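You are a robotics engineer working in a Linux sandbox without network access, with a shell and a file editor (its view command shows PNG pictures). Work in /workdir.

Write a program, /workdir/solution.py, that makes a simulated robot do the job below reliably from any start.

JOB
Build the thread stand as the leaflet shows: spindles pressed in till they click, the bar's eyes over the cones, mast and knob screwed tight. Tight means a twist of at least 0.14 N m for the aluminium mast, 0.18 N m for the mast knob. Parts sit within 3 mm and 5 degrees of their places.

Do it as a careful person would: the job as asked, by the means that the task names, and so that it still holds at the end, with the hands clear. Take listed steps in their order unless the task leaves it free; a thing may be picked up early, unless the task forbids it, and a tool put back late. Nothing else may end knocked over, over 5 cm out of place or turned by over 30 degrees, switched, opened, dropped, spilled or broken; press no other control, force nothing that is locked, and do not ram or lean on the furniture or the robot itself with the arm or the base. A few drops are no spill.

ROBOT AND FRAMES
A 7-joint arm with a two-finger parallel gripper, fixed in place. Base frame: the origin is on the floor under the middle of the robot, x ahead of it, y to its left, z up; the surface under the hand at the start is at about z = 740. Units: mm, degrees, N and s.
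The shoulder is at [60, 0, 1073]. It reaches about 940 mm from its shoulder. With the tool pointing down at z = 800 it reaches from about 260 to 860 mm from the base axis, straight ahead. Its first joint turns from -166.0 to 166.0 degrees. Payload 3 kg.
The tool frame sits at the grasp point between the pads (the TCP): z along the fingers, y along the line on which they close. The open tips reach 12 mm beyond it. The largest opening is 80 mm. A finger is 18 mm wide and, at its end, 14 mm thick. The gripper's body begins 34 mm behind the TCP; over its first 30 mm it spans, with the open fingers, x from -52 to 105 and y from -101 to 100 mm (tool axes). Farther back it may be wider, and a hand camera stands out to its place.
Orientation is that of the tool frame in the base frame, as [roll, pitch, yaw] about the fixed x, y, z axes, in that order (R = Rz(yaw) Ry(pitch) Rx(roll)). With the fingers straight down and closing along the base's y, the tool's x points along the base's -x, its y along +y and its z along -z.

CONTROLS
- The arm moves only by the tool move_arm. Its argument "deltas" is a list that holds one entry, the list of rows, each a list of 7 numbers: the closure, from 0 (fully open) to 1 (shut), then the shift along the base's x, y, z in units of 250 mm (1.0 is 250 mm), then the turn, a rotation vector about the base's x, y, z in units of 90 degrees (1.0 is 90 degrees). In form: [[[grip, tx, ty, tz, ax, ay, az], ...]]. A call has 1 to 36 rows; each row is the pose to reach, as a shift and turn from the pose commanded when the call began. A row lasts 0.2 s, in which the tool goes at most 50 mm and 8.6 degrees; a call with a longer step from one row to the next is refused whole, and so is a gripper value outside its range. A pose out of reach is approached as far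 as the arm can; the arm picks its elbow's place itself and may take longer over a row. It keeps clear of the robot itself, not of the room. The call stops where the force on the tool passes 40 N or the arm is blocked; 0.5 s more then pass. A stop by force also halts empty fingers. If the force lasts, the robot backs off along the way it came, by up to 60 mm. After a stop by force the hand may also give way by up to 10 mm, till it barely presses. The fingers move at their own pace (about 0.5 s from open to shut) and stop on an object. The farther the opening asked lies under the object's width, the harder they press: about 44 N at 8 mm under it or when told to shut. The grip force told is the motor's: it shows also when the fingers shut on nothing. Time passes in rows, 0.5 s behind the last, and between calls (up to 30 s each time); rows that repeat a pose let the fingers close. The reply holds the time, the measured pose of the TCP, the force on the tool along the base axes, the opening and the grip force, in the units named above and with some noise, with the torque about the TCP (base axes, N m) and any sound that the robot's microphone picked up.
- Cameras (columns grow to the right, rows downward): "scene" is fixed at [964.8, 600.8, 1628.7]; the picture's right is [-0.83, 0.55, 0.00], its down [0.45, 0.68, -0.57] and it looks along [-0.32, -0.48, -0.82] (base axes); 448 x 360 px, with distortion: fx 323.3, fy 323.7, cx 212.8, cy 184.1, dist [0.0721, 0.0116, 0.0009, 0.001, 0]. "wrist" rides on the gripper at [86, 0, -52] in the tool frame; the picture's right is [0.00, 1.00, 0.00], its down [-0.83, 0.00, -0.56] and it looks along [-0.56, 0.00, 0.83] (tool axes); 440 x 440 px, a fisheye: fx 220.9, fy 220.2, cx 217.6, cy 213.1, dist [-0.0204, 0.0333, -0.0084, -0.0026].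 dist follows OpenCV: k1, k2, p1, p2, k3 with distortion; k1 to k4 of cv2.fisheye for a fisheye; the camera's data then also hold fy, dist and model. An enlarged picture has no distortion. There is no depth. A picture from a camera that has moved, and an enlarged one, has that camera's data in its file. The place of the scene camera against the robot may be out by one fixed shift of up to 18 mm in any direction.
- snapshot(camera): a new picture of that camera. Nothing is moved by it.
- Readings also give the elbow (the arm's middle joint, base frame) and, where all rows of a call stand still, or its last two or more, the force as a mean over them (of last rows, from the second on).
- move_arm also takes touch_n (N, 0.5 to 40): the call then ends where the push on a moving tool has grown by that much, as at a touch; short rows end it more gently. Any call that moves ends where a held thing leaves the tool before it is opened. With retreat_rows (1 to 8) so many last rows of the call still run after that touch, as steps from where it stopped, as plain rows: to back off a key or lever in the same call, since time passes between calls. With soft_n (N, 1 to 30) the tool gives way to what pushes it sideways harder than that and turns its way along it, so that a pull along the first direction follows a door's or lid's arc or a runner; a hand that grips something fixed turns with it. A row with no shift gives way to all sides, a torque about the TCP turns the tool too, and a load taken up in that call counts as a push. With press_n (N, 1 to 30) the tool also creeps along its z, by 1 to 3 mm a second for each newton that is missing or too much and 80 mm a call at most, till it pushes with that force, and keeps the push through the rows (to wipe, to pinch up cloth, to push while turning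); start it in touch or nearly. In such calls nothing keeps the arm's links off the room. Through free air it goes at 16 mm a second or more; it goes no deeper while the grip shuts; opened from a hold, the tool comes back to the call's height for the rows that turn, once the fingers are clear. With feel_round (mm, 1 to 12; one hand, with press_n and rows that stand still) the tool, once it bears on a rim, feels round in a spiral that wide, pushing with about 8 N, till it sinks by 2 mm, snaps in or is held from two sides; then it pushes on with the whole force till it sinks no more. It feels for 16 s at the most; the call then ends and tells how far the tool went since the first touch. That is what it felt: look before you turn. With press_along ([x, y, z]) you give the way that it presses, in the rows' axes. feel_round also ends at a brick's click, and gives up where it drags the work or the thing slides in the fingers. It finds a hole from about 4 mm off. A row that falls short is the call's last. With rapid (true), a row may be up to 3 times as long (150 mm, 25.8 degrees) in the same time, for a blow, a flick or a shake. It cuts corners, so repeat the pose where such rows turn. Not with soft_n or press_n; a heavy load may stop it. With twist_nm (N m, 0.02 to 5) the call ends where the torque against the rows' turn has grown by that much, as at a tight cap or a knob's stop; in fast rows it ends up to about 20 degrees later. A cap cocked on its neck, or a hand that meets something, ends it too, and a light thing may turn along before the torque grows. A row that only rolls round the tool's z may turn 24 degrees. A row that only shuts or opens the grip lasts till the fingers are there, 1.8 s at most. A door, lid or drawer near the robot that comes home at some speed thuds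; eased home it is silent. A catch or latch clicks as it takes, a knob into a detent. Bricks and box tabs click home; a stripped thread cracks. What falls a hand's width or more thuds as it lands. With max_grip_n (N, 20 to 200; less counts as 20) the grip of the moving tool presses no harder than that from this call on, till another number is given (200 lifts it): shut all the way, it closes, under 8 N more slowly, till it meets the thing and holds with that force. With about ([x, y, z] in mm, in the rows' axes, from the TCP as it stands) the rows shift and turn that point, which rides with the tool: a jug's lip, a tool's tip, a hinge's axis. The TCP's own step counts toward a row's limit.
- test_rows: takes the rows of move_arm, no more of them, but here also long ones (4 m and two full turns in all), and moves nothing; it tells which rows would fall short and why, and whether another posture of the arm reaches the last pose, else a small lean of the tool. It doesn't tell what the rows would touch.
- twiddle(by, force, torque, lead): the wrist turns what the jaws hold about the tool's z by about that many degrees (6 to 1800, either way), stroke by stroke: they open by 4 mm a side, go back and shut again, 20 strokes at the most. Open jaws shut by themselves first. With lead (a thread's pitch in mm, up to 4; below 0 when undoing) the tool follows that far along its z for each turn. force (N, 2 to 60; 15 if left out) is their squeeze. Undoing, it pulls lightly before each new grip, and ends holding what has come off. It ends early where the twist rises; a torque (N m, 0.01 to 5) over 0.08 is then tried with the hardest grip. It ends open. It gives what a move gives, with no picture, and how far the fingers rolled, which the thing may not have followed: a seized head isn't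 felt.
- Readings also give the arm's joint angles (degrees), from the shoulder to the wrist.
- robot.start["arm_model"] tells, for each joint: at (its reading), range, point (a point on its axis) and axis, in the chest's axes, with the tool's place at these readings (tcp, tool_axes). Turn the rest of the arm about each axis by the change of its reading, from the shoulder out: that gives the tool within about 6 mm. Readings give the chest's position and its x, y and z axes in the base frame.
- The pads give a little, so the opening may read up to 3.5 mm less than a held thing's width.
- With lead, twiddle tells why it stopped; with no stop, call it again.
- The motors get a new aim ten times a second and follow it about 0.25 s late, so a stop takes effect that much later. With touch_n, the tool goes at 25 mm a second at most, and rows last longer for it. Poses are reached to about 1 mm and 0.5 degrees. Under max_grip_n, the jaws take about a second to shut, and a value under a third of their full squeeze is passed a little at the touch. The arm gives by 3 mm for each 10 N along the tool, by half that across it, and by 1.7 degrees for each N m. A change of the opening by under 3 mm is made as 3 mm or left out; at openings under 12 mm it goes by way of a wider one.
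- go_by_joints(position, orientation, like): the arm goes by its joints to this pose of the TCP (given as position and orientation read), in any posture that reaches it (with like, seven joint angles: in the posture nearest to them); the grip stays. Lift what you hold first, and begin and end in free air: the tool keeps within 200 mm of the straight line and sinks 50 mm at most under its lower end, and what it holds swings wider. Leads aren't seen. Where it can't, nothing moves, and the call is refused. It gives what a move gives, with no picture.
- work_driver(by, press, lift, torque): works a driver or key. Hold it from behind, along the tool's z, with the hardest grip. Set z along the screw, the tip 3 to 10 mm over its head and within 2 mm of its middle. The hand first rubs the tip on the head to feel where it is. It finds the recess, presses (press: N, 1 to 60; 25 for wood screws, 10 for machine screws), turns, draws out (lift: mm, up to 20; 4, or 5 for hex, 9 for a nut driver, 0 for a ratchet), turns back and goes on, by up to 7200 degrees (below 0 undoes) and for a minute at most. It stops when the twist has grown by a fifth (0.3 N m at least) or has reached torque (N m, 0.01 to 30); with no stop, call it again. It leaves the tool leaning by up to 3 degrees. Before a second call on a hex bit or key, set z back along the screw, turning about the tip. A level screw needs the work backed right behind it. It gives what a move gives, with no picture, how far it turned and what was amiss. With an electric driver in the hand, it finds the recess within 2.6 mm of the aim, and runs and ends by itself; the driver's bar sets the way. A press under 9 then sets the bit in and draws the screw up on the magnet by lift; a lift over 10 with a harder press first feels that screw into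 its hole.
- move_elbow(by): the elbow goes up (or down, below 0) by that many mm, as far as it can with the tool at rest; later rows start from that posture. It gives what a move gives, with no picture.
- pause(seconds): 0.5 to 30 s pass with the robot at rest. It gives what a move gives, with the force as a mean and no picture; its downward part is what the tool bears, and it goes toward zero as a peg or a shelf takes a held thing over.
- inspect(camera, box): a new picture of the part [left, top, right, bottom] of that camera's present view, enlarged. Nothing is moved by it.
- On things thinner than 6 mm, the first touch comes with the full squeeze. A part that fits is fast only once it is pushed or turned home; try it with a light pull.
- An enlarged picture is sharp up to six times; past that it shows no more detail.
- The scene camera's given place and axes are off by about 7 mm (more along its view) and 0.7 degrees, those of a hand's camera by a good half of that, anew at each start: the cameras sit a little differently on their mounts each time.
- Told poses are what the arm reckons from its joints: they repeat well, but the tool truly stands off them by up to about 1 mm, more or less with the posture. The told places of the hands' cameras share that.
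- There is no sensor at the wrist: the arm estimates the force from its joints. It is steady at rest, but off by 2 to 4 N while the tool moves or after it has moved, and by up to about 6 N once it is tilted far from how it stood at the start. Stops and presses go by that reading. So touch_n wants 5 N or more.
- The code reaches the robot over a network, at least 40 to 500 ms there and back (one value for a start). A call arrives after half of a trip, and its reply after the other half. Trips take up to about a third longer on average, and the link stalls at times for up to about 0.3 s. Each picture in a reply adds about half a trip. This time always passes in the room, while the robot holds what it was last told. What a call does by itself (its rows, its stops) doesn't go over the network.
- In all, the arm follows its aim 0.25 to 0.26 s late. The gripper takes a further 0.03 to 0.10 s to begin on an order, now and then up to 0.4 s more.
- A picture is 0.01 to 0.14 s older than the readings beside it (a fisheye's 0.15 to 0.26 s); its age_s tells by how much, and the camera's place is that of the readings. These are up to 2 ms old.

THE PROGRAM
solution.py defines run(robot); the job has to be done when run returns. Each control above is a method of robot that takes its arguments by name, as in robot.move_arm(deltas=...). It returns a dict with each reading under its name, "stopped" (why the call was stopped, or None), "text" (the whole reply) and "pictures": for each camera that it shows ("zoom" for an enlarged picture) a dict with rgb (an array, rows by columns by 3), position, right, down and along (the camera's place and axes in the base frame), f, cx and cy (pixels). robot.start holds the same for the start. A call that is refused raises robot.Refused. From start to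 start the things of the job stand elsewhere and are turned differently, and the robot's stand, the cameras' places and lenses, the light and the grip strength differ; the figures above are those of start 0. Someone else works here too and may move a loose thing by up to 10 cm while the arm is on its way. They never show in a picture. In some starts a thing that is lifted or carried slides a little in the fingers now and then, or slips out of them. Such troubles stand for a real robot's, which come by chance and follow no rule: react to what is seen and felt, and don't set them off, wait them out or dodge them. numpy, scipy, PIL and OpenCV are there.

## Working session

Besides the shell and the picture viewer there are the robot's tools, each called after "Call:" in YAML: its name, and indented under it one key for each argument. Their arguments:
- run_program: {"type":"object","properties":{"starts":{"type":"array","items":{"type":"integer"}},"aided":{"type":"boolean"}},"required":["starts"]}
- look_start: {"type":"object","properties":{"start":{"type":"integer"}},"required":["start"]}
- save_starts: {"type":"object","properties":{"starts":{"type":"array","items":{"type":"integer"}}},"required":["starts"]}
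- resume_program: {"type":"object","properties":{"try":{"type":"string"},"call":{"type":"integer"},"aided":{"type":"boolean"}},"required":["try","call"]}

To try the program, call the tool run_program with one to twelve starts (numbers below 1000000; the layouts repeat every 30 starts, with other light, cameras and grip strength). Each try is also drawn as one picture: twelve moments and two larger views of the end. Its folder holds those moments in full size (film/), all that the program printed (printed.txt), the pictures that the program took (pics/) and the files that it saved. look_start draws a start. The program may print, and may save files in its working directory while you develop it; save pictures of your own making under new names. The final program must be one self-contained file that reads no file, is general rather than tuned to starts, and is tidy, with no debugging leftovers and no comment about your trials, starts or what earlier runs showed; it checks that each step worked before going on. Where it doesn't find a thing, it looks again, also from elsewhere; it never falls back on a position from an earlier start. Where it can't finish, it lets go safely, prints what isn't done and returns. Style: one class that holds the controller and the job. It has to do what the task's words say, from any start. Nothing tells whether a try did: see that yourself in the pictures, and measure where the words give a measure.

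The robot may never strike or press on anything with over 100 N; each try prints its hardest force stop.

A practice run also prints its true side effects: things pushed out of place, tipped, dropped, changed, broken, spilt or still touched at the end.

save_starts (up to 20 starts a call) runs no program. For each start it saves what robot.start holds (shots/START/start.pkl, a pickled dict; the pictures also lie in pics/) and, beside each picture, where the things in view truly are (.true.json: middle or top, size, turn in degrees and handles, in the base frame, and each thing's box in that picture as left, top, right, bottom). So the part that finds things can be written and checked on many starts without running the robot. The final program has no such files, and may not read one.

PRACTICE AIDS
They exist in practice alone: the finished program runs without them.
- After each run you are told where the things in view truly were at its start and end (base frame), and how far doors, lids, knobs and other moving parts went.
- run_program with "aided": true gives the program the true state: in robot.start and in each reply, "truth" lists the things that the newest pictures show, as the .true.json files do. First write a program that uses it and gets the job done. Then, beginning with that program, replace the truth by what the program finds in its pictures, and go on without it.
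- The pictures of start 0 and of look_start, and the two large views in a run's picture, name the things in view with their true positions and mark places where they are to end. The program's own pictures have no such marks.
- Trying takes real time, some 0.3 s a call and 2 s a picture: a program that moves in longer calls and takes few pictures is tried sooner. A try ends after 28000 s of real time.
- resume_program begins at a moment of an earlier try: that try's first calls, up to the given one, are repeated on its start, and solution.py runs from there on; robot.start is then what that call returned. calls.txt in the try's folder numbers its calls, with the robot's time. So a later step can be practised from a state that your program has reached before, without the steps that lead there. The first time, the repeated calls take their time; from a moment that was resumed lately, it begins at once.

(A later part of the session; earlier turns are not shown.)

```bash
cd /workdir && cat src/a_head.py
```

```text
"""Builds the thread stand in the leaflet's order: spindles, mast, holders, cones, bar, knob.

Lengths are in mm, angles in degrees, poses are 4 x 4 matrices in the base frame. A thing's own
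frame has its origin in the middle of its underside and z pointing to its top.
"""
import itertools
from collections import namedtuple

import cv2
import numpy as np
from scipy.spatial.transform import Rotation

UP = np.array([0.0, 0.0, 1.0])
TABLE = 740.0
BOARD = 8.0

# The foot: its x runs from the red marks to the blue ones.
SOCKET_X, SOCKET_TOP = 58.0, 30.0
# Where parts are kept on their board, the rack. The other board is the tray.
ON_RACK = {'first spindle': (-70, 45, 8), 'second spindle': (-10, 45, 8), 'mast': (62, 45, 8), 'bar': (-25, -45, 16)}

# Bodies for the collision checks: rounds are (x, y, z0, z1, r0, r1), boxes (x0, x1, y0, y1, z0, z1).
ROUNDS = {
    'spindle': [(0, 0, 0, 105, 6, 6)],
    'mast': [(0, 0, 0, 20, 9, 9), (0, 0, 20, 148, 6, 6), (0, 0, 148, 174, 12, 12), (0, 0, 174, 192, 3, 3)],
    'holder': [(0, 0, 0, 3, 28, 28), (0, 0, 3, 32, 17.3, 15)],
    'cone': [(0, 0, 0, 6, 21, 21), (0, 0, 6, 99, 27, 18.7), (0, 0, 99, 105, 11.5, 11.5)],
    'knob': [(0, 0, 0, 16, 15, 15)],
    'foot': [(-58, 0, 16, 30, 13, 13), (58, 0, 16, 30, 13, 13), (0, 0, 16, 22, 12, 12), (0, 0, 22, 35, 4, 4)],
    'rack': [(-70, 45, 8, 23, 13, 13), (-10, 45, 8, 23, 13, 13), (62, 45, 8, 28, 15.5, 15.5)],
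}
BOXES = {
    'foot': [(-100, 100, -47.5, 47.5, 0, 16)],
    'bar': [(-70, 70, -10, 10, 0, 8)],
    'tray': [(-100, 100, -85, 85, 0, 8)],
    'rack': [(-100, 100, -85, 85, 0, 8), (-68, -60, -63, -27, 8, 16), (10, 18, -63, -27, 8, 16)],
}
# The leaflet is a wedge: its printed face rises from y = 0 and leans back along +y.
LEAFLET_HALF, LEAFLET_LEAN, LEAFLET_TOP, LEAFLET_DEPTH = 210.0, 153.0, 265.0, 193.0

# The hand in the tool frame, and one finger from its pad's face outward.
HAND_BOXES = [(-20, 20, -101, 101, -55, -34), (-23, 23, -101, 101, -80, -55), (-26, 26, -101, 103, -112, -80),
              (-13, 13, 44, 103, -128, -112), (-38, 38, -88, -20, -148, -111), (-52, -30, -17, 17, -84, -47),
              (76, 108, -12, 12, -84, -51), (26, 52, -5, 5, -100, -80), (52, 78, -5, 5, -89, -69)]
HAND_ROUNDS = [(0, 0, -160, -111, 45, 45), (0, 0, -111, -94, 32, 32)]
FINGER_BOXES = [(-9, 9, 0, 14, -7, 12), (-10, 10, 8, 21, -17, -7), (-11, 11, 11, 27, -34, -17)]
CAMERA_AT = np.array([86.0, 0.0, -52.0])
CAMERA_ALONG = np.array([-0.5629, 0.0, 0.8265])

# Colours as ranges of log(red / green), log(blue / green) and log(brightness / the picture's median).
COLOURS = {
    'red': (0.45, 9, -0.5, 0.4, -9, 9), 'blue': (-9, 0.1, 0.3, 9, -9, 9), 'yellow': (-0.1, 0.33, -9, -0.55, -9, 9),
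    'orange': (0.3, 1.1, -9, -0.4, -9, 9), 'wood': (-0.02, 0.45, -1.0, -0.08, -0.6, 9),
    'white': (-0.06, 0.17, -0.2, 0.12, -0.05, 9), 'iron': (-0.03, 0.4, -0.3, 0.25, -9, 0.1),
    'metal': (-0.2, 0.3, -0.5, 0.2, -9, 9), 'mat': (-0.4, -0.02, -0.35, 0.1, -9, 9),
}
# What shows of a turned part: rings (z, r), flanks (z0, r0, z1, r1) and belts of colour (z, r, colour).
TURNED = {
    'spindle': ([(105, 5), (104, 6), (1, 6)], [(2, 6, 103, 6)], [(z, 6, 'wood') for z in (25, 50, 75, 100)]),
    'mast': ([(192, 2), (174, 12), (149.5, 12), (0, 9)],
             [(1, 9, 17, 9), (22, 6, 146, 6), (149, 12, 173, 12), (176, 3, 191, 3)],
             [(60, 6, 'metal'), (120, 6, 'metal'), (160, 12, 'metal')]),
    'holder': ([(31.1, 6.5), (32, 13.5), (3, 28), (0.5, 28), (0, 6.5)], [(4, 17.3, 30, 15)],
               [(32, 11, 'white'), (3, 23, 'white'), (0, 20, 'white'), (18, 16, 'white')]),
    'cone': ([(105, 11.5), (105, 10), (98.5, 17.5), (96, 18.7), (7.7, 26.9), (0, 20.8)],
             [(9, 26.9, 95, 18.8), (100, 11.8, 105, 11.5)],
             [(15, 26.4, None), (40, 24, None), (65, 22, None), (90, 19.6, None)]),
    'knob': ([(16, 12.3), (12, 15), (0, 15), (0, 3)], [(1, 15, 11, 15)],
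             [(16, 8, 'orange'), (6, 15, 'orange'), (0, 10, 'orange')]),
}
# How a thing may rest, as (tilt of its z, height of its middle), and the slack of its pose about that.
RESTS = {
    'spindle': [(0, 52.5), (90, 6)], 'mast': [(0, 96), (89, 11)], 'holder': [(0, 16), (180, 16), (115, 19)],
    'cone': [(0, 52.5), (95, 22.5), (180, 52.5)], 'knob': [(0, 8), (90, 15), (180, 8)], 'bar': [(0, 4)],
    'foot': [(0, 17.5)], 'tray': [(0, 4)], 'leaflet': [(0, LEAFLET_TOP / 2)],
}
FOUND = 0.27
FLAT_SLACK = np.array([5.0, 5, 0, 0, 0, 3])
FREE_SLACK = np.array([4.0, 4, 4, 8, 8, 8])
HELD_SLACK = np.array([4.0, 0.5, 6, 1, 8, 0.5])

# The steps in the leaflet's order, each with the place of its part on the foot.
SEATS = {
    'first spindle': (-SOCKET_X, 0, 16), 'second spindle': (SOCKET_X, 0, 16), 'mast': (0, 0, 22),
    'first holder': (-SOCKET_X, 0, 30), 'second holder': (SOCKET_X, 0, 30),
    'red cone': (-SOCKET_X, 0, 33), 'blue cone': (SOCKET_X, 0, 33), 'bar': (0, 0, 197), 'knob': (0, 0, 205),
}
# How a part is handled: the points (x, z) to take it at; then, as heights over its seat, where it enters,
# where it is surely in and where the hand stops; last, the play of the fit.
Handling = namedtuple('Handling', 'points entry inside low play')
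HANDLING = {
    'spindle': Handling([(0, 85), (0, 78), (0, 55)], 14, 7, 1.3, 1.8),
    'mast': Handling([(0, 168), (0, 160), (0, 120)], 13, 8.5, 5, 1.4),
    'holder': Handling([(0, 28), (0, 32), (0, 22)], 91, 75, 37, 1.8),
    'cone': Handling([(0, 86), (0, 77), (0, 62), (0, 46), (0, 30), (0, 17)], 88, 15, 0, 3.5),
    'bar': Handling([(0, 13.5), (0, 15), (24, 13.5), (-24, 13.5), (48, 14), (-48, 14)], 17, 9, 0, 1.1),
    'knob': Handling([(0, 15), (0, 17.5), (0, 10)], 9, 7.9, 6.5, 1.1),
}
GRIP_TILTS = (0, 12, 24, 36, 48, 60, 75, 90, 115, 135, 155)
# The twist that a thread is tightened to (N m), and its pitch.
THREADS = {'mast': (0.3, 1.25), 'knob': (0.25, 1.0)}
HOVER = 25.0


def unit(v):
    v = np.asarray(v, float)
    return v / (np.linalg.norm(v, axis=-1, keepdims=True) + 1e-12)


def turn(vector):
    """Rotation matrices for rotation vectors in degrees."""
    vector = np.asarray(vector, float)
    return Rotation.from_rotvec(vector.reshape(-1, 3), degrees=True).as_matrix().reshape(vector.shape + (3,))


def turn_vector(matrix):
    return Rotation.from_matrix(matrix.reshape(-1, 3, 3)).as_rotvec(degrees=True).reshape(matrix.shape[:-1])


def pose(place=(0, 0, 0), axes=np.eye(3)):
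    place, axes = np.asarray(place, float), np.asarray(axes, float)
    out = np.zeros(np.broadcast_shapes(place.shape[:-1], axes.shape[:-2]) + (4, 4))
    out[..., :3, :3], out[..., :3, 3], out[..., 3, 3] = axes, place, 1.0
    return out


def shifted(poses, by):
    return pose(poses[..., :3, 3] + by, poses[..., :3, :3])


def apply(poses, points):
    return np.asarray(points, float) @ np.swapaxes(poses[..., :3, :3], -1, -2) + poses[..., None, :3, 3]


def yawed(yaw):
    return turn(np.multiply.outer(yaw, UP))


def tool_axes(yaw, tilt=0.0):
    """The tool pointing down with its x at this yaw, then tilted so that the camera's side rises."""
    return yawed(yaw) @ turn(np.multiply.outer(tilt, [0.0, -1.0, 0.0])) @ np.diag([1.0, -1.0, -1.0])


def swing(start, end):
    """The shortest rotation vector that takes one direction to another."""
    across = np.cross(start, end)
    angle = np.degrees(np.arctan2(np.linalg.norm(across, axis=-1), np.sum(start * end, axis=-1)))
    return unit(across) * angle[..., None]


def angle_between(a, b):
    return np.degrees(np.arccos(np.clip(np.sum(unit(a) * unit(b), axis=-1), -1, 1)))


def near(a, b, distance, angle):
    return (np.linalg.norm(a[:3, 3] - b[:3, 3]) < distance
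            and np.linalg.norm(turn_vector(a[:3, :3] @ b[:3, :3].T)) < angle)


def skin(boxes=(), rounds=(), gap=8.0):
    """Points on the surface of these bodies."""
    def spread(a, b):
        return np.linspace(a, b, max(2, int(np.ceil(abs(b - a) / gap)) + 1))
    points = []
    for box in boxes:
        grid = np.array(list(itertools.product(*(spread(*box[i:i + 2]) for i in (0, 2, 4)))))
        points.append(grid[(np.isclose(grid, box[0::2]) | np.isclose(grid, box[1::2])).any(axis=1)])
    for x, y, z0, z1, r0, r1 in rounds:
        around = np.linspace(0, 2 * np.pi, max(8, int(2 * np.pi * r0 / gap)), endpoint=False)
        for z in spread(z0, z1):
            r = np.interp(z, (z0, z1), (r0, r1))
            points.append(np.c_[x + r * np.cos(around), y + r * np.sin(around), np.full(len(around), z)])
    return np.vstack(points)


def distance_to(kind, points):
    """Signed distance from points in a thing's own frame to its body."""
    def outside(*gaps):
        return np.sqrt(sum(np.maximum(g, 0) ** 2 for g in gaps)) + np.minimum(np.maximum.reduce(gaps), 0)
    x, y, z = np.moveaxis(points, -1, 0)
    if kind == 'leaflet':
        face = (z * LEAFLET_LEAN - y * LEAFLET_TOP) / np.hypot(LEAFLET_LEAN, LEAFLET_TOP)
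        return outside(np.abs(x) - LEAFLET_HALF, np.maximum.reduce([face, z - LEAFLET_TOP, y - LEAFLET_DEPTH]))
    gaps = [outside(np.maximum(x0 - x, x - x1), np.maximum(y0 - y, y - y1), np.maximum(z0 - z, z - z1))
            for x0, x1, y0, y1, z0, z1 in BOXES.get(kind, ())]
    gaps += [outside(np.hypot(x - cx, y - cy) - np.interp(z, (z0, z1), (r0, r1)), np.maximum(z0 - z, z - z1))
             for cx, cy, z0, z1, r0, r1 in ROUNDS.get(kind, ())]
    return np.minimum.reduce(gaps)


def ring(x, y, z, radius, count=16):
    around = np.linspace(0, 2 * np.pi, count, endpoint=False)
    cos, sin, zero = np.cos(around), np.sin(around), np.zeros(count)
    return np.c_[x + radius * cos, y + radius * sin, z + zero, -sin, cos, zero]


def stroke(start, end, gap=6.0):
    """Points and directions along a straight edge."""
    way = np.subtract(end, start)
    count = max(2, int(np.linalg.norm(way) / gap))
    return np.c_[start + np.outer((np.arange(count) + 0.5) / count, way), np.tile(unit(way), (count, 1))]


def oblong(x, y, z, half_x, half_y, gap=6.0, corner=0.0):
    edges = [stroke((x - half_x + corner, y + s * half_y, z), (x + half_x - corner, y + s * half_y, z), gap) for s in (-1, 1)]
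    edges += [stroke((x + s * half_x, y - half_y + corner, z), (x + s * half_x, y + half_y - corner, z), gap) for s in (-1, 1)]
    return np.vstack(edges)


def flat_look(kind):
    """The edges (points and directions) and the colour spots of a thing that is not turned."""
    def spots(xs, ys, z, colour):
        return [((x, y, z), colour) for x in xs for y in ys]
    if kind == 'foot':
        edges = [oblong(x, y, 16, 14, 4, 3.0) for x in (-SOCKET_X, SOCKET_X) for y in (-36, 36)]
        edges += [oblong(0, 0, 13, 100, 47.5, 9.0, 27)]
        edges += [ring(x, 0, SOCKET_TOP, r, 12) for x in (-SOCKET_X, SOCKET_X) for r in (13, 6.5)]
        colours = spots((-66, -50), (-36, 36), 16, 'red') + spots((50, 66), (-36, 36), 16, 'blue')
        colours += spots((-85, -28, 28, 85), (-18, 18), 16, 'iron')
    elif kind == 'bar':
        edges = [oblong(0, 0, 8, 70, 10, 4.0), ring(0, 0, 8, 3.5)]
        edges += [ring(x, 0, 8, r, 12) for x in (-SOCKET_X, SOCKET_X) for r in (4, 6)]
        colours = spots((-45, -30, -15, 15, 30, 45), (-4, 4), 8, 'yellow')
    elif kind == 'leaflet':
        corners = [[(x, 0, 1), (x, LEAFLET_LEAN, LEAFLET_TOP)] for x in (-LEAFLET_HALF, LEAFLET_HALF)]
        edges = [stroke(*side, 10.0) for side in corners] + [stroke(*side, 10.0) for side in zip(*corners)]
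        colours = [spot for part in (0.03, 0.25, 0.5, 0.75, 0.97) for spot in
                   spots((-200, -140, -60, 60, 140, 200), [part * LEAFLET_LEAN], part * LEAFLET_TOP, 'white')]
    else:
        edges = [oblong(0, 0, BOARD, 100, 85, 9.0)]
        colours = spots((-90, -35, 30, 90), (-76, -10, 20, 76), BOARD, 'wood')
    return np.vstack(edges), colours


def turned_look(kind, eye):
    """The same for a turned part, seen from an eye in the plane of its x and z."""
    rings, flanks, belts = TURNED[kind]
    edges = [ring(0, 0, z, r, int(12 + r)) for z, r in rings]
    for z0, r0, z1, r1 in flanks:
        cos = np.clip((r0 + (r1 - r0) / (z1 - z0) * (eye[2] - z0)) / eye[0], -1, 1)
        for sin in np.sqrt(1 - cos ** 2) * np.array([-1, 1]):
            edge = stroke((r0 * cos, r0 * sin, z0), (r1 * cos, r1 * sin, z1), 4.0)
            edges.append(edge * (1, 1, 1, *[sin != 0] * 3))
    return np.vstack(edges), [(point[:3], colour) for z, r, colour in belts for point in ring(0, 0, z, r, 7)]


def bearing_of(vector):
    return np.degrees(np.arctan2(vector[..., 1], vector[..., 0]))


def kind_of(name):
    return name.split()[-1]


class Setback(Exception):
    """A step did not work as planned; it may be tried again."""
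```

```bash
cd /workdir && cat src/b_motion.py
```

```text
class ThreadStandBuilder:

    def __init__(self, robot):
        self.robot = robot
        self.reading = robot.start
        self.heard = ''
        model = robot.start['arm_model']
        chest = pose(robot.start['chest position'], np.array(robot.start['chest axes']).T)
        self.joint_zero = np.array(model['at'], float)
        self.joint_range = np.array(model['range'], float)
        self.joint_points = apply(chest, model['point'])
        self.joint_axes = unit(np.array(model['axis']) @ chest[:3, :3].T)
        self.tool_zero = chest @ pose(model['tcp'], Rotation.from_matrix(np.array(model['tool_axes']).T).as_matrix())
        self.hand_skin = skin(HAND_BOXES, HAND_ROUNDS)
        self.finger_skin = skin(FINGER_BOXES, gap=6.0)
        self.closure = float(np.clip(1 - robot.start['gripper_width'] / 80, 0, 1))
        self.camera_error = np.zeros(6)
        self.floor = TABLE + LEAFLET_TOP
        self.overviews = []
        self.calibrated = False
        self.looks = {}
        self.things = {}
        self.held = None
        self.in_hand = None
        self.built = []
        self.lenses = {camera: self.view_of(picture, camera == 'wrist')
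                       for camera, picture in robot.start['pictures'].items()}

    # ------------------------------------------------------------------ readings

    def call(self, control, **arguments):
        reply = getattr(self.robot, control)(**arguments)
        if 'position' in reply:
            self.reading = reply
        self.heard += ' '.join(line for line in reply['text'].splitlines() if line.startswith('heard'))
        if self.held:
            self.things[self.held] = self.tool @ self.in_hand
        if control == 'twiddle':
            self.closure = float(np.clip(1 - self.opening / 80, 0, 1))
        return reply

    @property
    def tool(self):
        axes = Rotation.from_euler('xyz', self.reading['orientation'], degrees=True).as_matrix()
        return pose(self.reading['position'], axes)

    @property
    def joints(self):
        return np.array(self.reading['joint angles'], float)

    @property
    def opening(self):
        return self.reading['gripper_width']

    # ------------------------------------------------------------------ kinematics

    def forward(self, joints):
        """The tool's poses and the joints' points and axes, for rows of joint angles."""
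        angles = np.radians(joints - self.joint_zero)
        axes, shift = np.tile(np.eye(3), (len(joints), 1, 1)), np.zeros((len(joints), 3))
        points, directions = np.empty((2, len(joints), 7, 3))
        for i, (point, (x, y, z)) in enumerate(zip(self.joint_points, self.joint_axes)):
            points[:, i], directions[:, i] = axes @ point + shift, axes @ (x, y, z)
            cross, angle = np.array([[0, -z, y], [z, 0, -x], [-y, x, 0]]), angles[:, i, None, None]
            axes = axes @ (np.eye(3) + np.sin(angle) * cross + (1 - np.cos(angle)) * (cross @ cross))
            shift = points[:, i] - axes @ point
        return pose(shift, axes) @ self.tool_zero, points, directions

    def converge(self, joints, goals, rounds, elbow_up=False):
        """Takes the least joint motion toward the goals, as the arm does. Gives joints and their room."""
        for _ in range(rounds + 1):
            tools, points, directions = self.forward(joints)
            miss = np.c_[(goals[:, :3, 3] - tools[:, :3, 3]) / 1000,
                         np.radians(turn_vector(goals[:, :3, :3] @ np.swapaxes(tools[:, :3, :3], 1, 2)))]
            slopes = np.concatenate([np.cross(directions, tools[:, None, :3, 3] - points) / 1000, directions], axis=2)
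            if elbow_up:
                slopes[:, 2] = 0
            normal = np.swapaxes(slopes, 1, 2) @ slopes + 1e-4 * np.eye(6)
            step = np.degrees(slopes @ np.linalg.solve(normal, miss[..., None]))[..., 0]
            joints = joints + step / np.maximum(1, np.abs(step).max(axis=1, keepdims=True) / 30)
        if elbow_up:
            joints[:, 6] = (joints[:, 6] - self.joint_range[6].mean() + 180) % 360 + self.joint_range[6].mean() - 180
        room = np.minimum(joints - self.joint_range[:, 0], self.joint_range[:, 1] - joints).min(axis=1)
        stretched, folded = joints[:, 3] - 36, 145 - joints[:, 5]
        return joints, np.where(np.abs(miss).max(axis=1) < 0.002, np.minimum.reduce([room, stretched, folded]), -90)

    def postures(self, goals):
        """Elbow-up joint angles for tool poses, with the degrees left to the nearest limit."""
        wrists = goals[:, :3, 3] - 200 * goals[:, :3, 2] - self.joint_points[0]
        bearing = bearing_of(wrists)
        seeds = np.tile([0.0, 20, 0, 100, 0, 60, 0], (len(goals), 1))
        seeds[:, 0], seeds[:, 6] = bearing, bearing + 180 - self.split(goals)[1]
        return self.converge(self.converge(seeds, goals, 10, elbow_up=True)[0], goals, 3)

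    @staticmethod
    def split(poses):
        """A tool's orientation as the swing of its z from straight down, and the yaw before that swing."""
        lean = swing(-UP, poses[..., :3, 2])
        level = np.swapaxes(turn(lean), -1, -2) @ poses[..., :3, :3]
        return lean, bearing_of(level[..., 0])

    # ------------------------------------------------------------------ clearance

    def clearance(self, tools, joints=None, opening=None, load=None, things=None, cap=30.0):
        """For each tool pose, the gap from hand, load (points in the tool frame) and arm to all around."""
        half = (self.opening if opening is None else opening) / 2
        finger = self.finger_skin + (0, half, 0)
        own = np.vstack([self.hand_skin, finger, finger * (1, -1, 1)] + ([] if load is None else [load]))
        points, radii = apply(tools, own), np.zeros(len(own))
        if joints is not None:
            centres, sizes = self.arm_balls(joints)
            points, radii = np.concatenate([points, centres], axis=1), np.r_[radii, sizes]
        points = points.astype(np.float32)
        gaps = np.minimum(cap, (points[..., 2] - radii).min(axis=1) - self.floor)
        for name, where in (self.things if things is None else things).items():
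            if name == self.held:
                continue
            kind = kind_of(name)
            local = (points - where[:3, 3].astype(np.float32)) @ where[:3, :3].astype(np.float32)
            low, high = self.bounds(kind)
            slack = (cap + radii)[:, None]
            rows, columns = np.nonzero(((local > low - slack) & (local < high + slack)).all(axis=2))
            if len(rows):
                doubt = 4.0 if kind == 'leaflet' else 0.0
                np.minimum.at(gaps, rows, distance_to(kind, local[rows, columns]) - radii[columns] - doubt)
        return gaps

    @staticmethod
    def bounds(kind):
        if kind == 'leaflet':
            return np.array([-LEAFLET_HALF, 0, 0]) - 8, np.array([LEAFLET_HALF, LEAFLET_DEPTH, LEAFLET_TOP]) + 8
        boxes = list(BOXES.get(kind, ())) + [(x - r, x + r, y - r, y + r, z0, z1)
                                             for x, y, z0, z1, r, _ in ROUNDS.get(kind, ())]
        return np.min(boxes, axis=0)[0::2], np.max(boxes, axis=0)[1::2]

    def arm_balls(self, joints):
        """Balls that enclose the arm from the elbow to the flange."""
        tools, points, directions = self.forward(joints)
        elbow, wrist, along, side = points[:, 3], points[:, 5], directions[:, 4], directions[:, 5]
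        housing = [tools[:, :3, 3] - back * tools[:, :3, 2] for back in (180, 207, 235)]
        balls = [(centre, 50) for centre in housing]
        balls += [(elbow + aside * directions[:, 3], 60) for aside in (-58, -20, 20, 58)]
        balls += [((housing[1] + wrist) / 2, 56)]
        balls += [(wrist - back * along + aside * side, size) for back, aside, size in
                  ((0, 0, 58), (0, 70, 58), (60, 82, 46), (115, 80, 46), (170, 55, 54), (215, 15, 60), (260, 0, 60),
                   (305, 0, 60))]
        return np.stack([centre for centre, _ in balls], axis=1), np.array([size for _, size in balls], float)

    @staticmethod
    def skin_of(name):
        return skin(BOXES.get(kind_of(name), ()), ROUNDS.get(kind_of(name), ()))

    def width_in(self, name, in_hand, margin=0.0):
        """How wide a part is between the pads, or within a margin about them."""
        x, y, z = apply(in_hand, skin(BOXES.get(kind_of(name), ()), ROUNDS.get(kind_of(name), ()), gap=3.0)).T
        return 2 * np.abs(y[(np.abs(x) < 9 + margin) & (np.abs(z - 3) < 9 + margin)]).max(initial=0)

    def opening_for(self, name, in_hand):
        return min(80.0, self.width_in(name, in_hand, 2.0) + 13)

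    def load_points(self):
        """The held thing's surface in the tool frame."""
        return apply(self.in_hand, self.skin_of(self.held)) if self.held else None

    # ------------------------------------------------------------------ moving

    def line(self, start, end, spin=0, step=40.0, turn_step=7.5):
        """Poses from start (left out) to end; spin adds whole turns of yaw to the shorter way round."""
        (lean0, yaw0), (lean1, yaw1) = self.split(start), self.split(end)
        yaw = (yaw1 - yaw0 + 180) % 360 - 180 + 360 * spin
        shift = end[:3, 3] - start[:3, 3]
        count = max(np.linalg.norm(shift) / step, (abs(yaw) + np.linalg.norm(lean1 - lean0)) / turn_step, 1)
        part = np.linspace(0, 1, int(np.ceil(count)) + 1)[1:]
        return pose(start[:3, 3] + part[:, None] * shift,
                    turn(lean0 + part[:, None] * (lean1 - lean0)) @ tool_axes(yaw0 + part * yaw))

    def run_rows(self, poses, rest=1, **options):
        """Drives the tool through these poses, easing into the last, and lets it come to rest."""
        if not options:
            before = poses[-2] if len(poses) > 1 else self.tool
            way = turn_vector(poses[-1, :3, :3] @ before[:3, :3].T), poses[-1, :3, 3] - before[:3, 3]
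            part = np.array([[0.6], [0.85], [0.95], [0.985], [1.0]])
            poses = np.concatenate([poses[:-1], pose(before[:3, 3] + part * way[1], turn(part * way[0]) @ before[:3, :3])])
        for first in range(0, len(poses), 20):
            chunk, here = poses[first:first + 20], self.tool
            rows = np.c_[np.full(len(chunk), self.closure), (chunk[:, :3, 3] - here[:3, 3]) / 250,
                         turn_vector(chunk[:, :3, :3] @ here[:3, :3].T) / 90].tolist()
            if first + 20 >= len(poses):
                rows += rows[-1:] * rest
            reply = self.call('move_arm', deltas=[rows], **options)
            if reply['stopped']:
                break
        return reply

    def slide(self, goal, step=15.0, **options):
        """A straight move that may end at a touch. Gives the reason if it was stopped."""
        return self.run_rows(self.line(self.tool, goal, step=step, turn_step=5.0), **options)['stopped']

    def settle_on(self, goal):
        """Takes out what is left between the tool and its goal, in free air."""
        for _ in range(3):
            here = self.tool
            shift, twist = goal[:3, 3] - here[:3, 3], turn_vector(goal[:3, :3] @ here[:3, :3].T)
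            if np.linalg.norm(shift) < 0.4 and np.linalg.norm(twist) < 0.2:
                return
            self.slide(pose(here[:3, 3] + 0.55 * shift, turn(0.55 * twist) @ here[:3, :3]))

    def set_opening(self, width, **options):
        self.closure = float(np.clip(1 - width / 80, 0, 1))
        return self.call('move_arm', deltas=[[[self.closure] + [0.0] * 6] * 2], **options)

    def routes(self, start, goal):
        """Corner poses of ways from start to goal, the low and short ones first."""
        low = min(start[2, 3], goal[2, 3])
        outward = np.zeros(3)
        if 'leaflet' in self.things:
            outward = -self.things['leaflet'][:3, 1]
        yield [goal], 0
        for height in (low + 30, low + 70, low + 120, low + 180, 1080, 1160, 1240):
            above = [shifted(end, UP * max(0, height - end[2, 3])) for end in (start, goal)]
            yield above + [goal], 1
            for push in (70, 140):
                yield [above[0]] + [shifted(end, outward * push) for end in above] + [above[1], goal], 2
            for pull in (70, 160):
                inner = [shifted(end, -pull * unit(end[:3, 3] * (1, 1, 0))) for end in above]
                yield inner + [goal], 1

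    def find_way(self, goal):
        """Rows to the goal that keep clear of all things and of the joints' limits, or None."""
        start, load = self.tool, self.load_points()
        goal_joints, _ = self.postures(goal[None])
        ends = self.clearance(np.array([start, goal]), np.array([self.joints, goal_joints[0]]), load=load)
        start_room = self.converge(self.joints[None], start[None], 1)[1][0]
        turn_needed = (self.split(goal)[1] - self.split(start)[1] + 180) % 360 - 180
        change = goal_joints[0] - self.joints
        spin = int(np.round((change[0] + change[2] - change[6] - turn_needed) / 360))
        for (most, slope), (corners, turning_leg) in itertools.product(((20, 0.05), (8, 0)), self.routes(start, goal)):
            corners = [start] + corners
            legs = [self.line(a, b, spin * (i == turning_leg), 30.0 if self.held else 45.0)
                    for i, (a, b) in enumerate(zip(corners, corners[1:]))
                    if not np.allclose(a, b, atol=0.01) or (spin and i == turning_leg)]
            if not legs:
                return goal[None]
            rows = np.concatenate(legs)
            fine = np.concatenate([self.line(a, b, step=12.0, turn_step=4.0) for a, b in zip([start, *rows], rows)])

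            def wanted(poses):
                away = [np.linalg.norm(poses[:, :3, 3] - end[:3, 3], axis=1) for end in (start, goal)]
                return np.minimum(most, np.minimum(*(gap - 1.5 + slope * d for gap, d in zip(ends, away))))
            if (self.clearance(fine, load=load) < wanted(fine)).any():
                continue
            joints = [self.joints]
            for row in rows:
                after, room = self.converge(joints[-1][None], row[None], 2)
                if room[0] < min(3, start_room - 1):
                    break
                joints.append(after[0])
            else:
                if (self.clearance(rows, np.array(joints[1:]), load=load) >= wanted(rows) - 3).all():
                    return rows
        return None

    def lift_elbow(self, swivel=8.0):
        """Brings the elbow back to the top if it has swung aside by more than this."""
        if abs(self.joints[2]) > swivel:
            self.call('move_elbow', by=150)

    def travel(self, goal):
        """Takes the tool to a pose in free air."""
        self.lift_elbow(30)
        rows = self.find_way(goal)
        if rows is None:
            self.lift_elbow(0)
            rows = self.find_way(goal)
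        if rows is None:
            raise Setback('no clear way')
        self.follow(rows)

    def follow(self, rows):
        stopped = self.run_rows(rows)['stopped']
        if stopped:
            raise Setback(f'stopped on the way: {stopped}')
```

```bash
cd /workdir && cat src/c_camera.py src/d_match.py
```

```text
    # ------------------------------------------------------------------ pictures

    def view_of(self, picture, wrist):
        view = {key: picture[key] for key in ('f', 'cx', 'cy')}
        view.update(rgb=np.asarray(picture['rgb']), eye=np.array(picture['position'], float),
                    axes=unit([picture[key] for key in ('right', 'down', 'along')]),
                    fy=picture.get('fy', picture['f']), model=picture.get('model'), dist=picture.get('dist'),
                    tool=self.tool if wrist else None, opening=self.opening, maps={})
        return view

    def snapshot(self, camera='wrist'):
        return self.view_of(self.call('snapshot', camera=camera)['pictures'][camera], camera == 'wrist')

    def close_up(self, place, size, camera='wrist'):
        """An enlarged picture that shows about `size` mm around a place."""
        lens = self.lenses[camera]
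        if camera == 'wrist':
            moved = self.tool @ np.linalg.inv(lens['tool'])
            lens = dict(lens, eye=apply(moved, [lens['eye']])[0], axes=lens['axes'] @ moved[:3, :3].T, tool=self.tool)
        middle, distance = self.project(lens, np.asarray(place, float))
        height, width = lens['rgb'].shape[:2]
        half = np.clip(np.arctan(size / 2 / distance) * lens['f'], 36, 140)
        middle = np.clip(middle, half, np.array([width, height]) - half)
        box = [int(round(v)) for v in (*(middle - half), *(middle + half))]
        return self.view_of(self.call('inspect', camera=camera, box=box)['pictures']['zoom'], camera == 'wrist')

    def true_camera(self, view, error=None):
        """A view's eye and axes, with the hand camera's mounting error taken out."""
        if view['tool'] is None:
            return view['eye'], view['axes']
        error, tool = self.camera_error if error is None else error, view['tool'][:3, :3]
        return view['eye'] + tool @ error[:3], view['axes'] @ turn(tool @ error[3:]).T

    def project(self, view, points, error=None):
        """Pixels of points, and their distances from the camera."""
        eye, axes = self.true_camera(view, error)
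        x, y, z = np.moveaxis((points - eye) @ axes.T, -1, 0)
        off_axis, k = np.hypot(x, y) + 1e-9, view['dist']
        if view['model'] == 'fisheye':
            angle = np.minimum(np.arctan2(off_axis, z), 1.5)
            scale = angle * np.polyval([*k[::-1], 1], angle ** 2) / off_axis
        else:
            scale = 1 / np.maximum(z, 0.2 * off_axis)
            if view['model']:
                scale = scale * np.polyval([k[4], k[1], k[0], 1], np.minimum((off_axis * scale) ** 2, 1.5))
        pixels = np.stack([view['f'] * x * scale + view['cx'], view['fy'] * y * scale + view['cy']], axis=-1)
        return pixels, np.hypot(off_axis, z)

    def hidden(self, points, eye, bodies, depth=1.0):
        """Which points lie behind one of these (kind, pose) bodies, seen from the eye(s)."""
        reach = np.linalg.norm(eye - points, axis=-1, keepdims=True)
        steps = np.minimum(np.r_[2:20:2, 20:100:4, 100:340:8], reach - 25)
        rays = points[..., None, :] + steps[..., None] * ((eye - points) / reach)[..., None, :]
        covered = np.zeros(rays.shape[:-1], bool)
        for kind, where in bodies:
            local = (rays - where[:3, 3]) @ where[:3, :3]
            low, high = self.bounds(kind)
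            near = ((local > low) & (local < high)).all(axis=-1)
            if near.any():
                covered[near] |= distance_to(kind, local[near]) < -depth
        return covered.any(axis=-1)

    def bodies(self, *but):
        return [(kind_of(name), where) for name, where in self.things.items() if name not in but]

    def go_to_view(self, place, name=None, others=(), distance=230.0, tilts=(0, 17, 34), yaw_apart=0):
        """Aims the hand camera at a place, from a side that adds to the other views."""
        grid = np.array(list(itertools.product(np.arange(0, 360, 15.0), tilts, (1.0, 1.25, 1.6))))
        axes = tool_axes(grid[:, 0], grid[:, 1])
        eyes = place - (distance * grid[:, 2:]) * (axes @ CAMERA_ALONG)
        goals = pose(eyes - axes @ CAMERA_AT, axes)
        joints, room = self.postures(goals)
        merit = -np.abs(joints - self.joints).sum(axis=1) / 100 - 4 * grid[:, 2]
        for view in others:
            merit += np.minimum(angle_between(view['eye'] - place, eyes - place), 42) / 6
            merit += np.minimum(angle_between(view['tool'][:3, 0] * (1, 1, 0), axes[..., 0] * (1, 1, 0)), yaw_apart) / 10
        around = place + skin(rounds=[(0, 0, 0, 8, 14, 14)], gap=12.0)
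        good = np.flatnonzero(room > 8)
        good = good[self.clearance(goals[good], joints[good], load=self.load_points()) > 22]
        merit[good] -= 12 * self.hidden(around[None], eyes[good, None], self.bodies(name, self.held)).mean(axis=1)
        for best in good[np.argsort(-merit[good])][:12]:
            rows = self.find_way(goals[best])
            if rows is not None:
                return self.follow(rows)
        raise Setback('no place to look from')

    # ------------------------------------------------------------------ matching shapes to pictures

    def middle(self, name):
        return np.mean(self.bounds(kind_of(name)), axis=0)

    def look_of(self, name, thin=1):
        """A thing's edges and colour spots; for a turned part, as seen from 60 angles off its axis."""
        kind = kind_of(name)
        if (name, thin) not in self.looks:
            if kind in TURNED:
                angles = np.radians(np.arange(1.5, 180, 3))
                eyes = self.middle(name) + 260 * np.c_[np.sin(angles), 0 * angles, np.cos(angles)]
                looks = [turned_look(kind, eye) for eye in eyes]
            else:
                looks = [flat_look(kind)]
            edges = np.array([edge[::thin] for edge, _ in looks])
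            spots = np.array([[point for point, _ in spot] for _, spot in looks], float)
            points = np.concatenate([edges[..., :3], spots], axis=1)
            shown = np.ones(points.shape[:2], bool)
            if kind in TURNED:
                shown = ~self.hidden(points, eyes[:, None], [(kind, np.eye(4))], depth=0.4)
            colours = [list(COLOURS).index(colour or name.split()[0]) for _, colour in looks[0][1]]
            self.looks[name, thin] = points, edges[..., 3:], shown, np.array(colours)
        return self.looks[name, thin]

    def outline(self, name, poses, view, thin=1):
        """For each pose: the edge points and spots in the base frame, the edges' directions, and what shows."""
        points, directions, shown, _ = self.look_of(name, thin)
        side = np.zeros(len(poses), int)
        if kind_of(name) in TURNED:
            eye = apply(np.linalg.inv(poses), [view['eye']])[:, 0] - self.middle(name)
            side = np.minimum(angle_between(eye, UP) // 3, 59).astype(int)
            poses = poses @ pose(axes=yawed(bearing_of(eye)))
        return apply(poses, points[side]), directions[side] @ np.swapaxes(poses[:, :3, :3], 1, 2), shown[side]

    def open_pixels(self, view, name=None):
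        """Where the picture shows neither the hand nor, unless that is sought, the leaflet."""
        leaflet = self.things.get('leaflet') if name not in ('leaflet', self.held) else None
        key = 'open', leaflet is not None and leaflet.tobytes()
        if key not in view['maps']:
            mask = np.zeros(view['rgb'].shape[:2], np.uint8)
            mask[3:-3, 3:-3] = 1
            shapes = []
            if view['tool'] is not None:
                fingers = [skin([box], gap=30.0) + (0, view['opening'] / 2, 0) for box in FINGER_BOXES]
                palm = [skin([(-20, 20, y, y + 20, -55, -34)], gap=30.0) for y in range(-100, 100, 20)]
                shapes = [apply(view['tool'], shape) for shape in fingers + [f * (1, -1, 1) for f in fingers] + palm]
                if view['model']:
                    rows, columns = np.indices(mask.shape)
                    mask[np.hypot(columns - view['cx'], rows - view['cy']) > 1.12 * view['f']] = 0
            if leaflet is not None:
                shapes += [apply(leaflet, [(x + dx, p * LEAFLET_LEAN, p * LEAFLET_TOP) for dx in (0, 60) for p in (q, q + 0.25)])
                           for x in np.arange(-LEAFLET_HALF, LEAFLET_HALF, 60) for q in np.arange(0, 1, 0.25)]
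            for shape in shapes:
                hull = cv2.convexHull(np.round(self.project(view, shape)[0]).astype(np.int32))
                cv2.fillConvexPoly(mask, hull, 0)
            view['maps'][key] = cv2.erode(mask, np.ones((5, 5), np.uint8)).astype(bool)
        return view['maps'][key]

    @staticmethod
    def shades(view):
        """The picture at a common brightness."""
        if 'shades' not in view['maps']:
            image = cv2.GaussianBlur(view['rgb'].astype(np.float32), (0, 0), 0.8)
            view['maps']['shades'] = image / (np.median(image) + 30)
        return view['maps']['shades']

    def colour_map(self, view):
        """How well each pixel agrees with each of the colours, from 0 to 1."""
        if 'colours' not in view['maps']:
            logs = np.log(cv2.GaussianBlur(view['rgb'].astype(np.float32), (0, 0), 0.7) + 8)
            light = logs.mean(axis=2)
            light = light - np.median(light[self.open_pixels(view, 'leaflet')])
            values = np.dstack([logs[..., 0] - logs[..., 1], logs[..., 2] - logs[..., 1], light])
            maps = [np.minimum(values - limits[0::2], limits[1::2] - values) / (0.06, 0.1, 0.3)
                    for limits in np.array(list(COLOURS.values()))]
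            view['maps']['colours'] = np.clip(np.min(maps, axis=3) + 0.7, 0, 1).astype(np.float32)
        return view['maps']['colours']

    def edge_map(self, view, blur):
        """Edges as complex numbers that point at twice the angle of their normals, spread by `blur` pixels."""
        blur = 2 ** (np.round(2 * np.log2(max(blur, 1.0))) / 2)
        if blur not in view['maps']:
            image = self.shades(view)
            across, down = (cv2.Sobel(image, cv2.CV_32F, *order) / 8 for order in ((1, 0), (0, 1)))
            field = np.dstack([(across ** 2 - down ** 2).sum(axis=2), 2 * (across * down).sum(axis=2)])
            field /= cv2.dilate(np.linalg.norm(field, axis=2), np.ones((5, 5), np.uint8))[..., None] + 0.02 ** 2
            field = cv2.GaussianBlur(field, (0, 0), blur) * np.hypot(1, blur / 1.1)
            field = field[..., 0] + 1j * field[..., 1]
            view['maps'][blur] = field / np.maximum(1, np.abs(field))
        return view['maps'][blur]

    @staticmethod
    def pixel_index(view, pixels):
        limits = np.array(view['rgb'].shape[1::-1]) - 1
        columns, rows = np.moveaxis(np.clip(pixels + 0.5, 0, limits).astype(int), -1, 0)
        return rows, columns

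    def score(self, name, poses, views, blur=0.6, thin=1):
        """How well a thing at each of these poses explains the views' edges (within `blur` mm) and colours."""
        colours = self.look_of(name, thin)[3]
        sums = np.zeros((5, len(poses)))
        for view in views:
            points, directions, shown = self.outline(name, poses, view, thin)
            count = directions.shape[1]
            pixels, distance = self.project(view, points)
            scale = view['f'] / np.median(distance)
            along = (self.project(view, points[:, :count] + directions)[0] - pixels[:, :count]) @ (1, 1j)
            length = np.abs(along) + 1e-9
            rows, columns = self.pixel_index(view, pixels)
            seen = shown & self.open_pixels(view, name)[rows, columns]
            if len(poses) == 1:
                seen &= ~self.hidden(points, view['eye'], self.bodies(name, 'leaflet'))
            weight = length * distance[:, :count] / view['f']
            edges = -(self.edge_map(view, blur * scale)[rows[:, :count], columns[:, :count]] * np.conj(along / length) ** 2).real
            spots = self.colour_map(view)[colours, rows[:, count:], columns[:, count:]]
            sums += [(edges * weight * seen[:, :count]).sum(axis=1), (weight * seen[:, :count]).sum(axis=1),
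                     (spots * seen[:, count:]).sum(axis=1), seen[:, count:].sum(axis=1),
                     (weight * shown[:, :count]).sum(axis=1) / len(views)]
        least = sums[4] * (0.3 if len(views) == 1 else 0.9)
        return np.maximum(sums[0], 0) / np.maximum(sums[1], least) * (0.15 + 0.85 * sums[2] / np.maximum(sums[3], 1))

    def nudged(self, name, poses, by, frame=None):
        """Poses shifted by by[:3] and turned by by[3:], about the thing's middle or in the given frame."""
        if frame is None:
            frame = pose(apply(poses, [self.middle(name)])[..., 0, :])
        shift, twist = (np.einsum('...ij,...j->...i', frame[..., :3, :3], part) for part in (by[..., :3], by[..., 3:]))
        if kind_of(name) in TURNED:
            twist = twist - poses[..., :3, 2] * np.sum(twist * poses[..., :3, 2], axis=-1, keepdims=True)
        return pose(frame[..., :3, 3] + shift, turn(twist)) @ shifted(poses, -frame[..., :3, 3])

    def climb(self, name, poses, views, slack, frame=None, blur=3.0, tries=50):
        """Improves each pose by random steps that shrink; slack gives their first size."""
        random = np.random.default_rng(0)
        for size in (1, 1, 0.7, 0.7, 0.5, 0.35, 0.25, 0.15):
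            steps = random.normal(size=(len(poses), tries, 6)) * slack * size * random.uniform(0.2, 1, (len(poses), tries, 1))
            steps[:, 0] = 0
            trials = self.nudged(name, poses[:, None], steps, frame)
            scores = self.score(name, trials.reshape(-1, 4, 4), views, blur * size).reshape(len(poses), tries)
            poses = trials[np.arange(len(poses)), scores.argmax(axis=1)]
        return poses[np.argsort(-scores.max(axis=1))]

    def edge_matches(self, name, where, view, reach):
        """Pairs a thing's edge points with the picture's nearest clear edges, up to `reach` mm away."""
        points, directions, shown = (part[0] for part in self.outline(name, where[None], view))
        points, shown = points[:len(directions)], shown[:len(directions)]
        pixels, distance = self.project(view, points)
        along = self.project(view, points + directions)[0] - pixels
        weight = np.linalg.norm(along, axis=1) * distance / view['f']
        keep = shown & (weight > 0.15) & self.open_pixels(view, name)[self.pixel_index(view, pixels)]
        others = self.bodies(name, 'leaflet') + ([] if kind_of(name) in TURNED else [(kind_of(name), where)])
        keep[keep] = ~self.hidden(points[keep], self.true_camera(view)[0], others)
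        if not keep.any():
            return None
        pixels, normals, scale = pixels[keep], unit(along[keep, ::-1] * (1, -1)), view['f'] / np.median(distance)
        span = max(1.5, reach * scale)
        offsets = np.arange(-np.ceil(span) - 2, np.ceil(span) + 2.1, 0.5)
        profile = 0
        for aside in (-1.2, 0, 1.2):
            at = (pixels + aside * unit(along[keep]))[:, None] + offsets[:, None] * normals[:, None]
            profile = profile + cv2.remap(self.shades(view), at.astype(np.float32), None, cv2.INTER_LINEAR,
                                          borderMode=cv2.BORDER_REPLICATE) / 3
        slope, offsets = np.linalg.norm(profile[:, 2:] - profile[:, :-2], axis=2), offsets[2:-2]
        before, slope, after = slope[:, :-2], slope[:, 1:-1], slope[:, 2:]
        clear = slope / (slope + 0.04) * (slope >= before) * (slope > after) * (slope > 0.008)
        best = np.arange(len(pixels)), (clear * np.exp(-(offsets / span) ** 2)).argmax(axis=1)
        offset = offsets[best[1]] + 0.25 * (after - before)[best] / np.maximum((2 * slope - before - after)[best], 1e-6)
        return (apply(np.linalg.inv(where), points[keep]), pixels + np.clip(offset, -span - 2, span + 2)[:, None] * normals,
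                normals / (0.5 + 0.1 * scale), clear[best] * weight[keep])

    def fit(self, name, where, views, slack, frame=None, reach=2.0, seen_at=None):
        """Least-squares fit of a pose to the views' edges.

        Given the pose at which each view alone shows the thing, the camera's mounting is fitted too.
        """
        calibrate = seen_at is not None
        spread = np.r_[slack, [5.0] * 3 + [0.6] * 3 if calibrate else [0.0] * 6]
        free = np.flatnonzero(spread)
        known, x = np.r_[np.zeros(6), self.camera_error * (not calibrate)], np.zeros(len(free))
        if calibrate:
            x[-6:] = self.camera_error / spread[6:]

        def unpack(x):
            values = known.copy()
            values[free] += x * spread[free]
            return self.nudged(name, where, values[:6], frame), values[6:]

        def misses(x, matches):
            moved, error = unpack(x)
            return np.concatenate([np.sum((self.project(view, apply(moved, points), error)[0] - pixels) * normals, axis=1)
                                   for view, (points, pixels, normals, _) in matches])
        for part in (1, 1, 0.6, 0.4, 0.3):
            moved, self.camera_error = unpack(x)
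            matches = [(view, self.edge_matches(name, seen, view, reach * part))
                       for view, seen in zip(views, seen_at or [moved] * len(views))]
            matches = [match for match in matches if match[1] is not None]
            if not matches:
                break
            trust = np.concatenate([match[3] for _, match in matches])
            for tolerance in (30, 10, 3) if seen_at else (1.5 * reach * part,) * 3:
                miss = misses(x, matches)
                slopes = np.array([misses(x + step, matches) - miss for step in 0.001 * np.eye(len(x))]) / 0.001
                weighted = slopes * trust / (1 + (miss / tolerance) ** 2)
                x = x - np.linalg.solve(weighted @ slopes.T + np.eye(len(x)), weighted @ miss + x)
            seen_at = None
        moved, self.camera_error = unpack(x)
        return moved

    def search(self, name, views):
        """The pose within reach that best explains the views, and its score."""
        kind, middle = kind_of(name), self.middle(name)
        loose, width = kind in TURNED or kind == 'bar', np.ptp(self.bounds(kind), axis=0)[:2].min()
        step = {'leaflet': 16.0, 'tray': 12.0, 'rack': 12.0, 'foot': 8.0, 'cone': 8.0}.get(kind, 5.0)
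        places = np.array(list(itertools.product(np.arange(-1000, 1000, step), repeat=2)))
        places = places[(np.hypot(*places.T) < 1000) & (np.hypot(*places.T) > 250)]
        if 'foot' in self.things and name != 'foot':
            places = places[np.linalg.norm(places - self.things['foot'][:2, 3], axis=1) < (650 if loose else 480)]
        for other, where in self.things.items():
            if other not in (name, self.held) and kind_of(other) == kind:
                places = places[np.linalg.norm(places - apply(where, [middle])[0, :2], axis=1) > 0.8 * width]
        colour = np.bincount(self.look_of(name)[3]).argmax()
        found = []
        for (tilt, height), support in itertools.product(RESTS[kind], (0, BOARD, 2 * BOARD) if loose else (0,)):
            round_ = kind in TURNED and tilt % 180 == 0
            yaws = np.arange(0, 180 if kind in ('bar', 'tray') else 360, 360 if round_ else 15 if kind in TURNED else 6.0)
            axes = yawed(yaws) @ turn([0.0, tilt, 0])
            centres = np.c_[places, np.full(len(places), TABLE + support + height)]
            share = self.colour_share(views, centres, colour, width / 4)
            likely = np.argsort(-share)[:min(np.sum(share > 0.4), 24000 // len(axes))]
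            poses = pose(centres[likely, None] - axes @ middle, axes).reshape(-1, 4, 4)
            scores = np.concatenate([self.score(name, poses[i:i + 2000], views, 0.7 * step, thin=3)
                                     for i in range(0, len(poses), 2000)] + [[]])
            found += [(scores[i], poses[i]) for i in np.argsort(-scores)[:200]]
        starts = []
        for _, where in sorted(found, key=lambda item: -item[0]):
            marks = np.vstack([middle, np.diag([0, 0, 30] if kind in TURNED else [60, 0, 0])])
            if len(starts) < 10 and all(np.abs(apply(where, marks) - apply(other, marks)).max() > 2 * step for other in starts):
                starts.append(where)
        if not starts:
            return None, 0.0
        slack = FREE_SLACK if loose else FLAT_SLACK * (step / 8)
        best = self.climb(name, np.array(starts), views, slack, blur=0.6 * step)[0]
        return best, self.score(name, best[None], views, 2.0)[0]

    def colour_share(self, views, places, colour, size):
        """The mean share of a colour within `size` mm of places, over the views that show them."""
        total, count = np.zeros((2, len(places)))
        for view in views:
            pixels, distance = self.project(view, places)
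            at = self.pixel_index(view, pixels)
            seen = self.open_pixels(view)[at]
            if seen.any():
                blur = size * view['f'] / np.median(distance[seen])
                total += seen * cv2.GaussianBlur(self.colour_map(view)[colour], (0, 0), blur)[at]
                count += seen
        return total / np.maximum(count, 1) - 0.2 / (count + 1)
```

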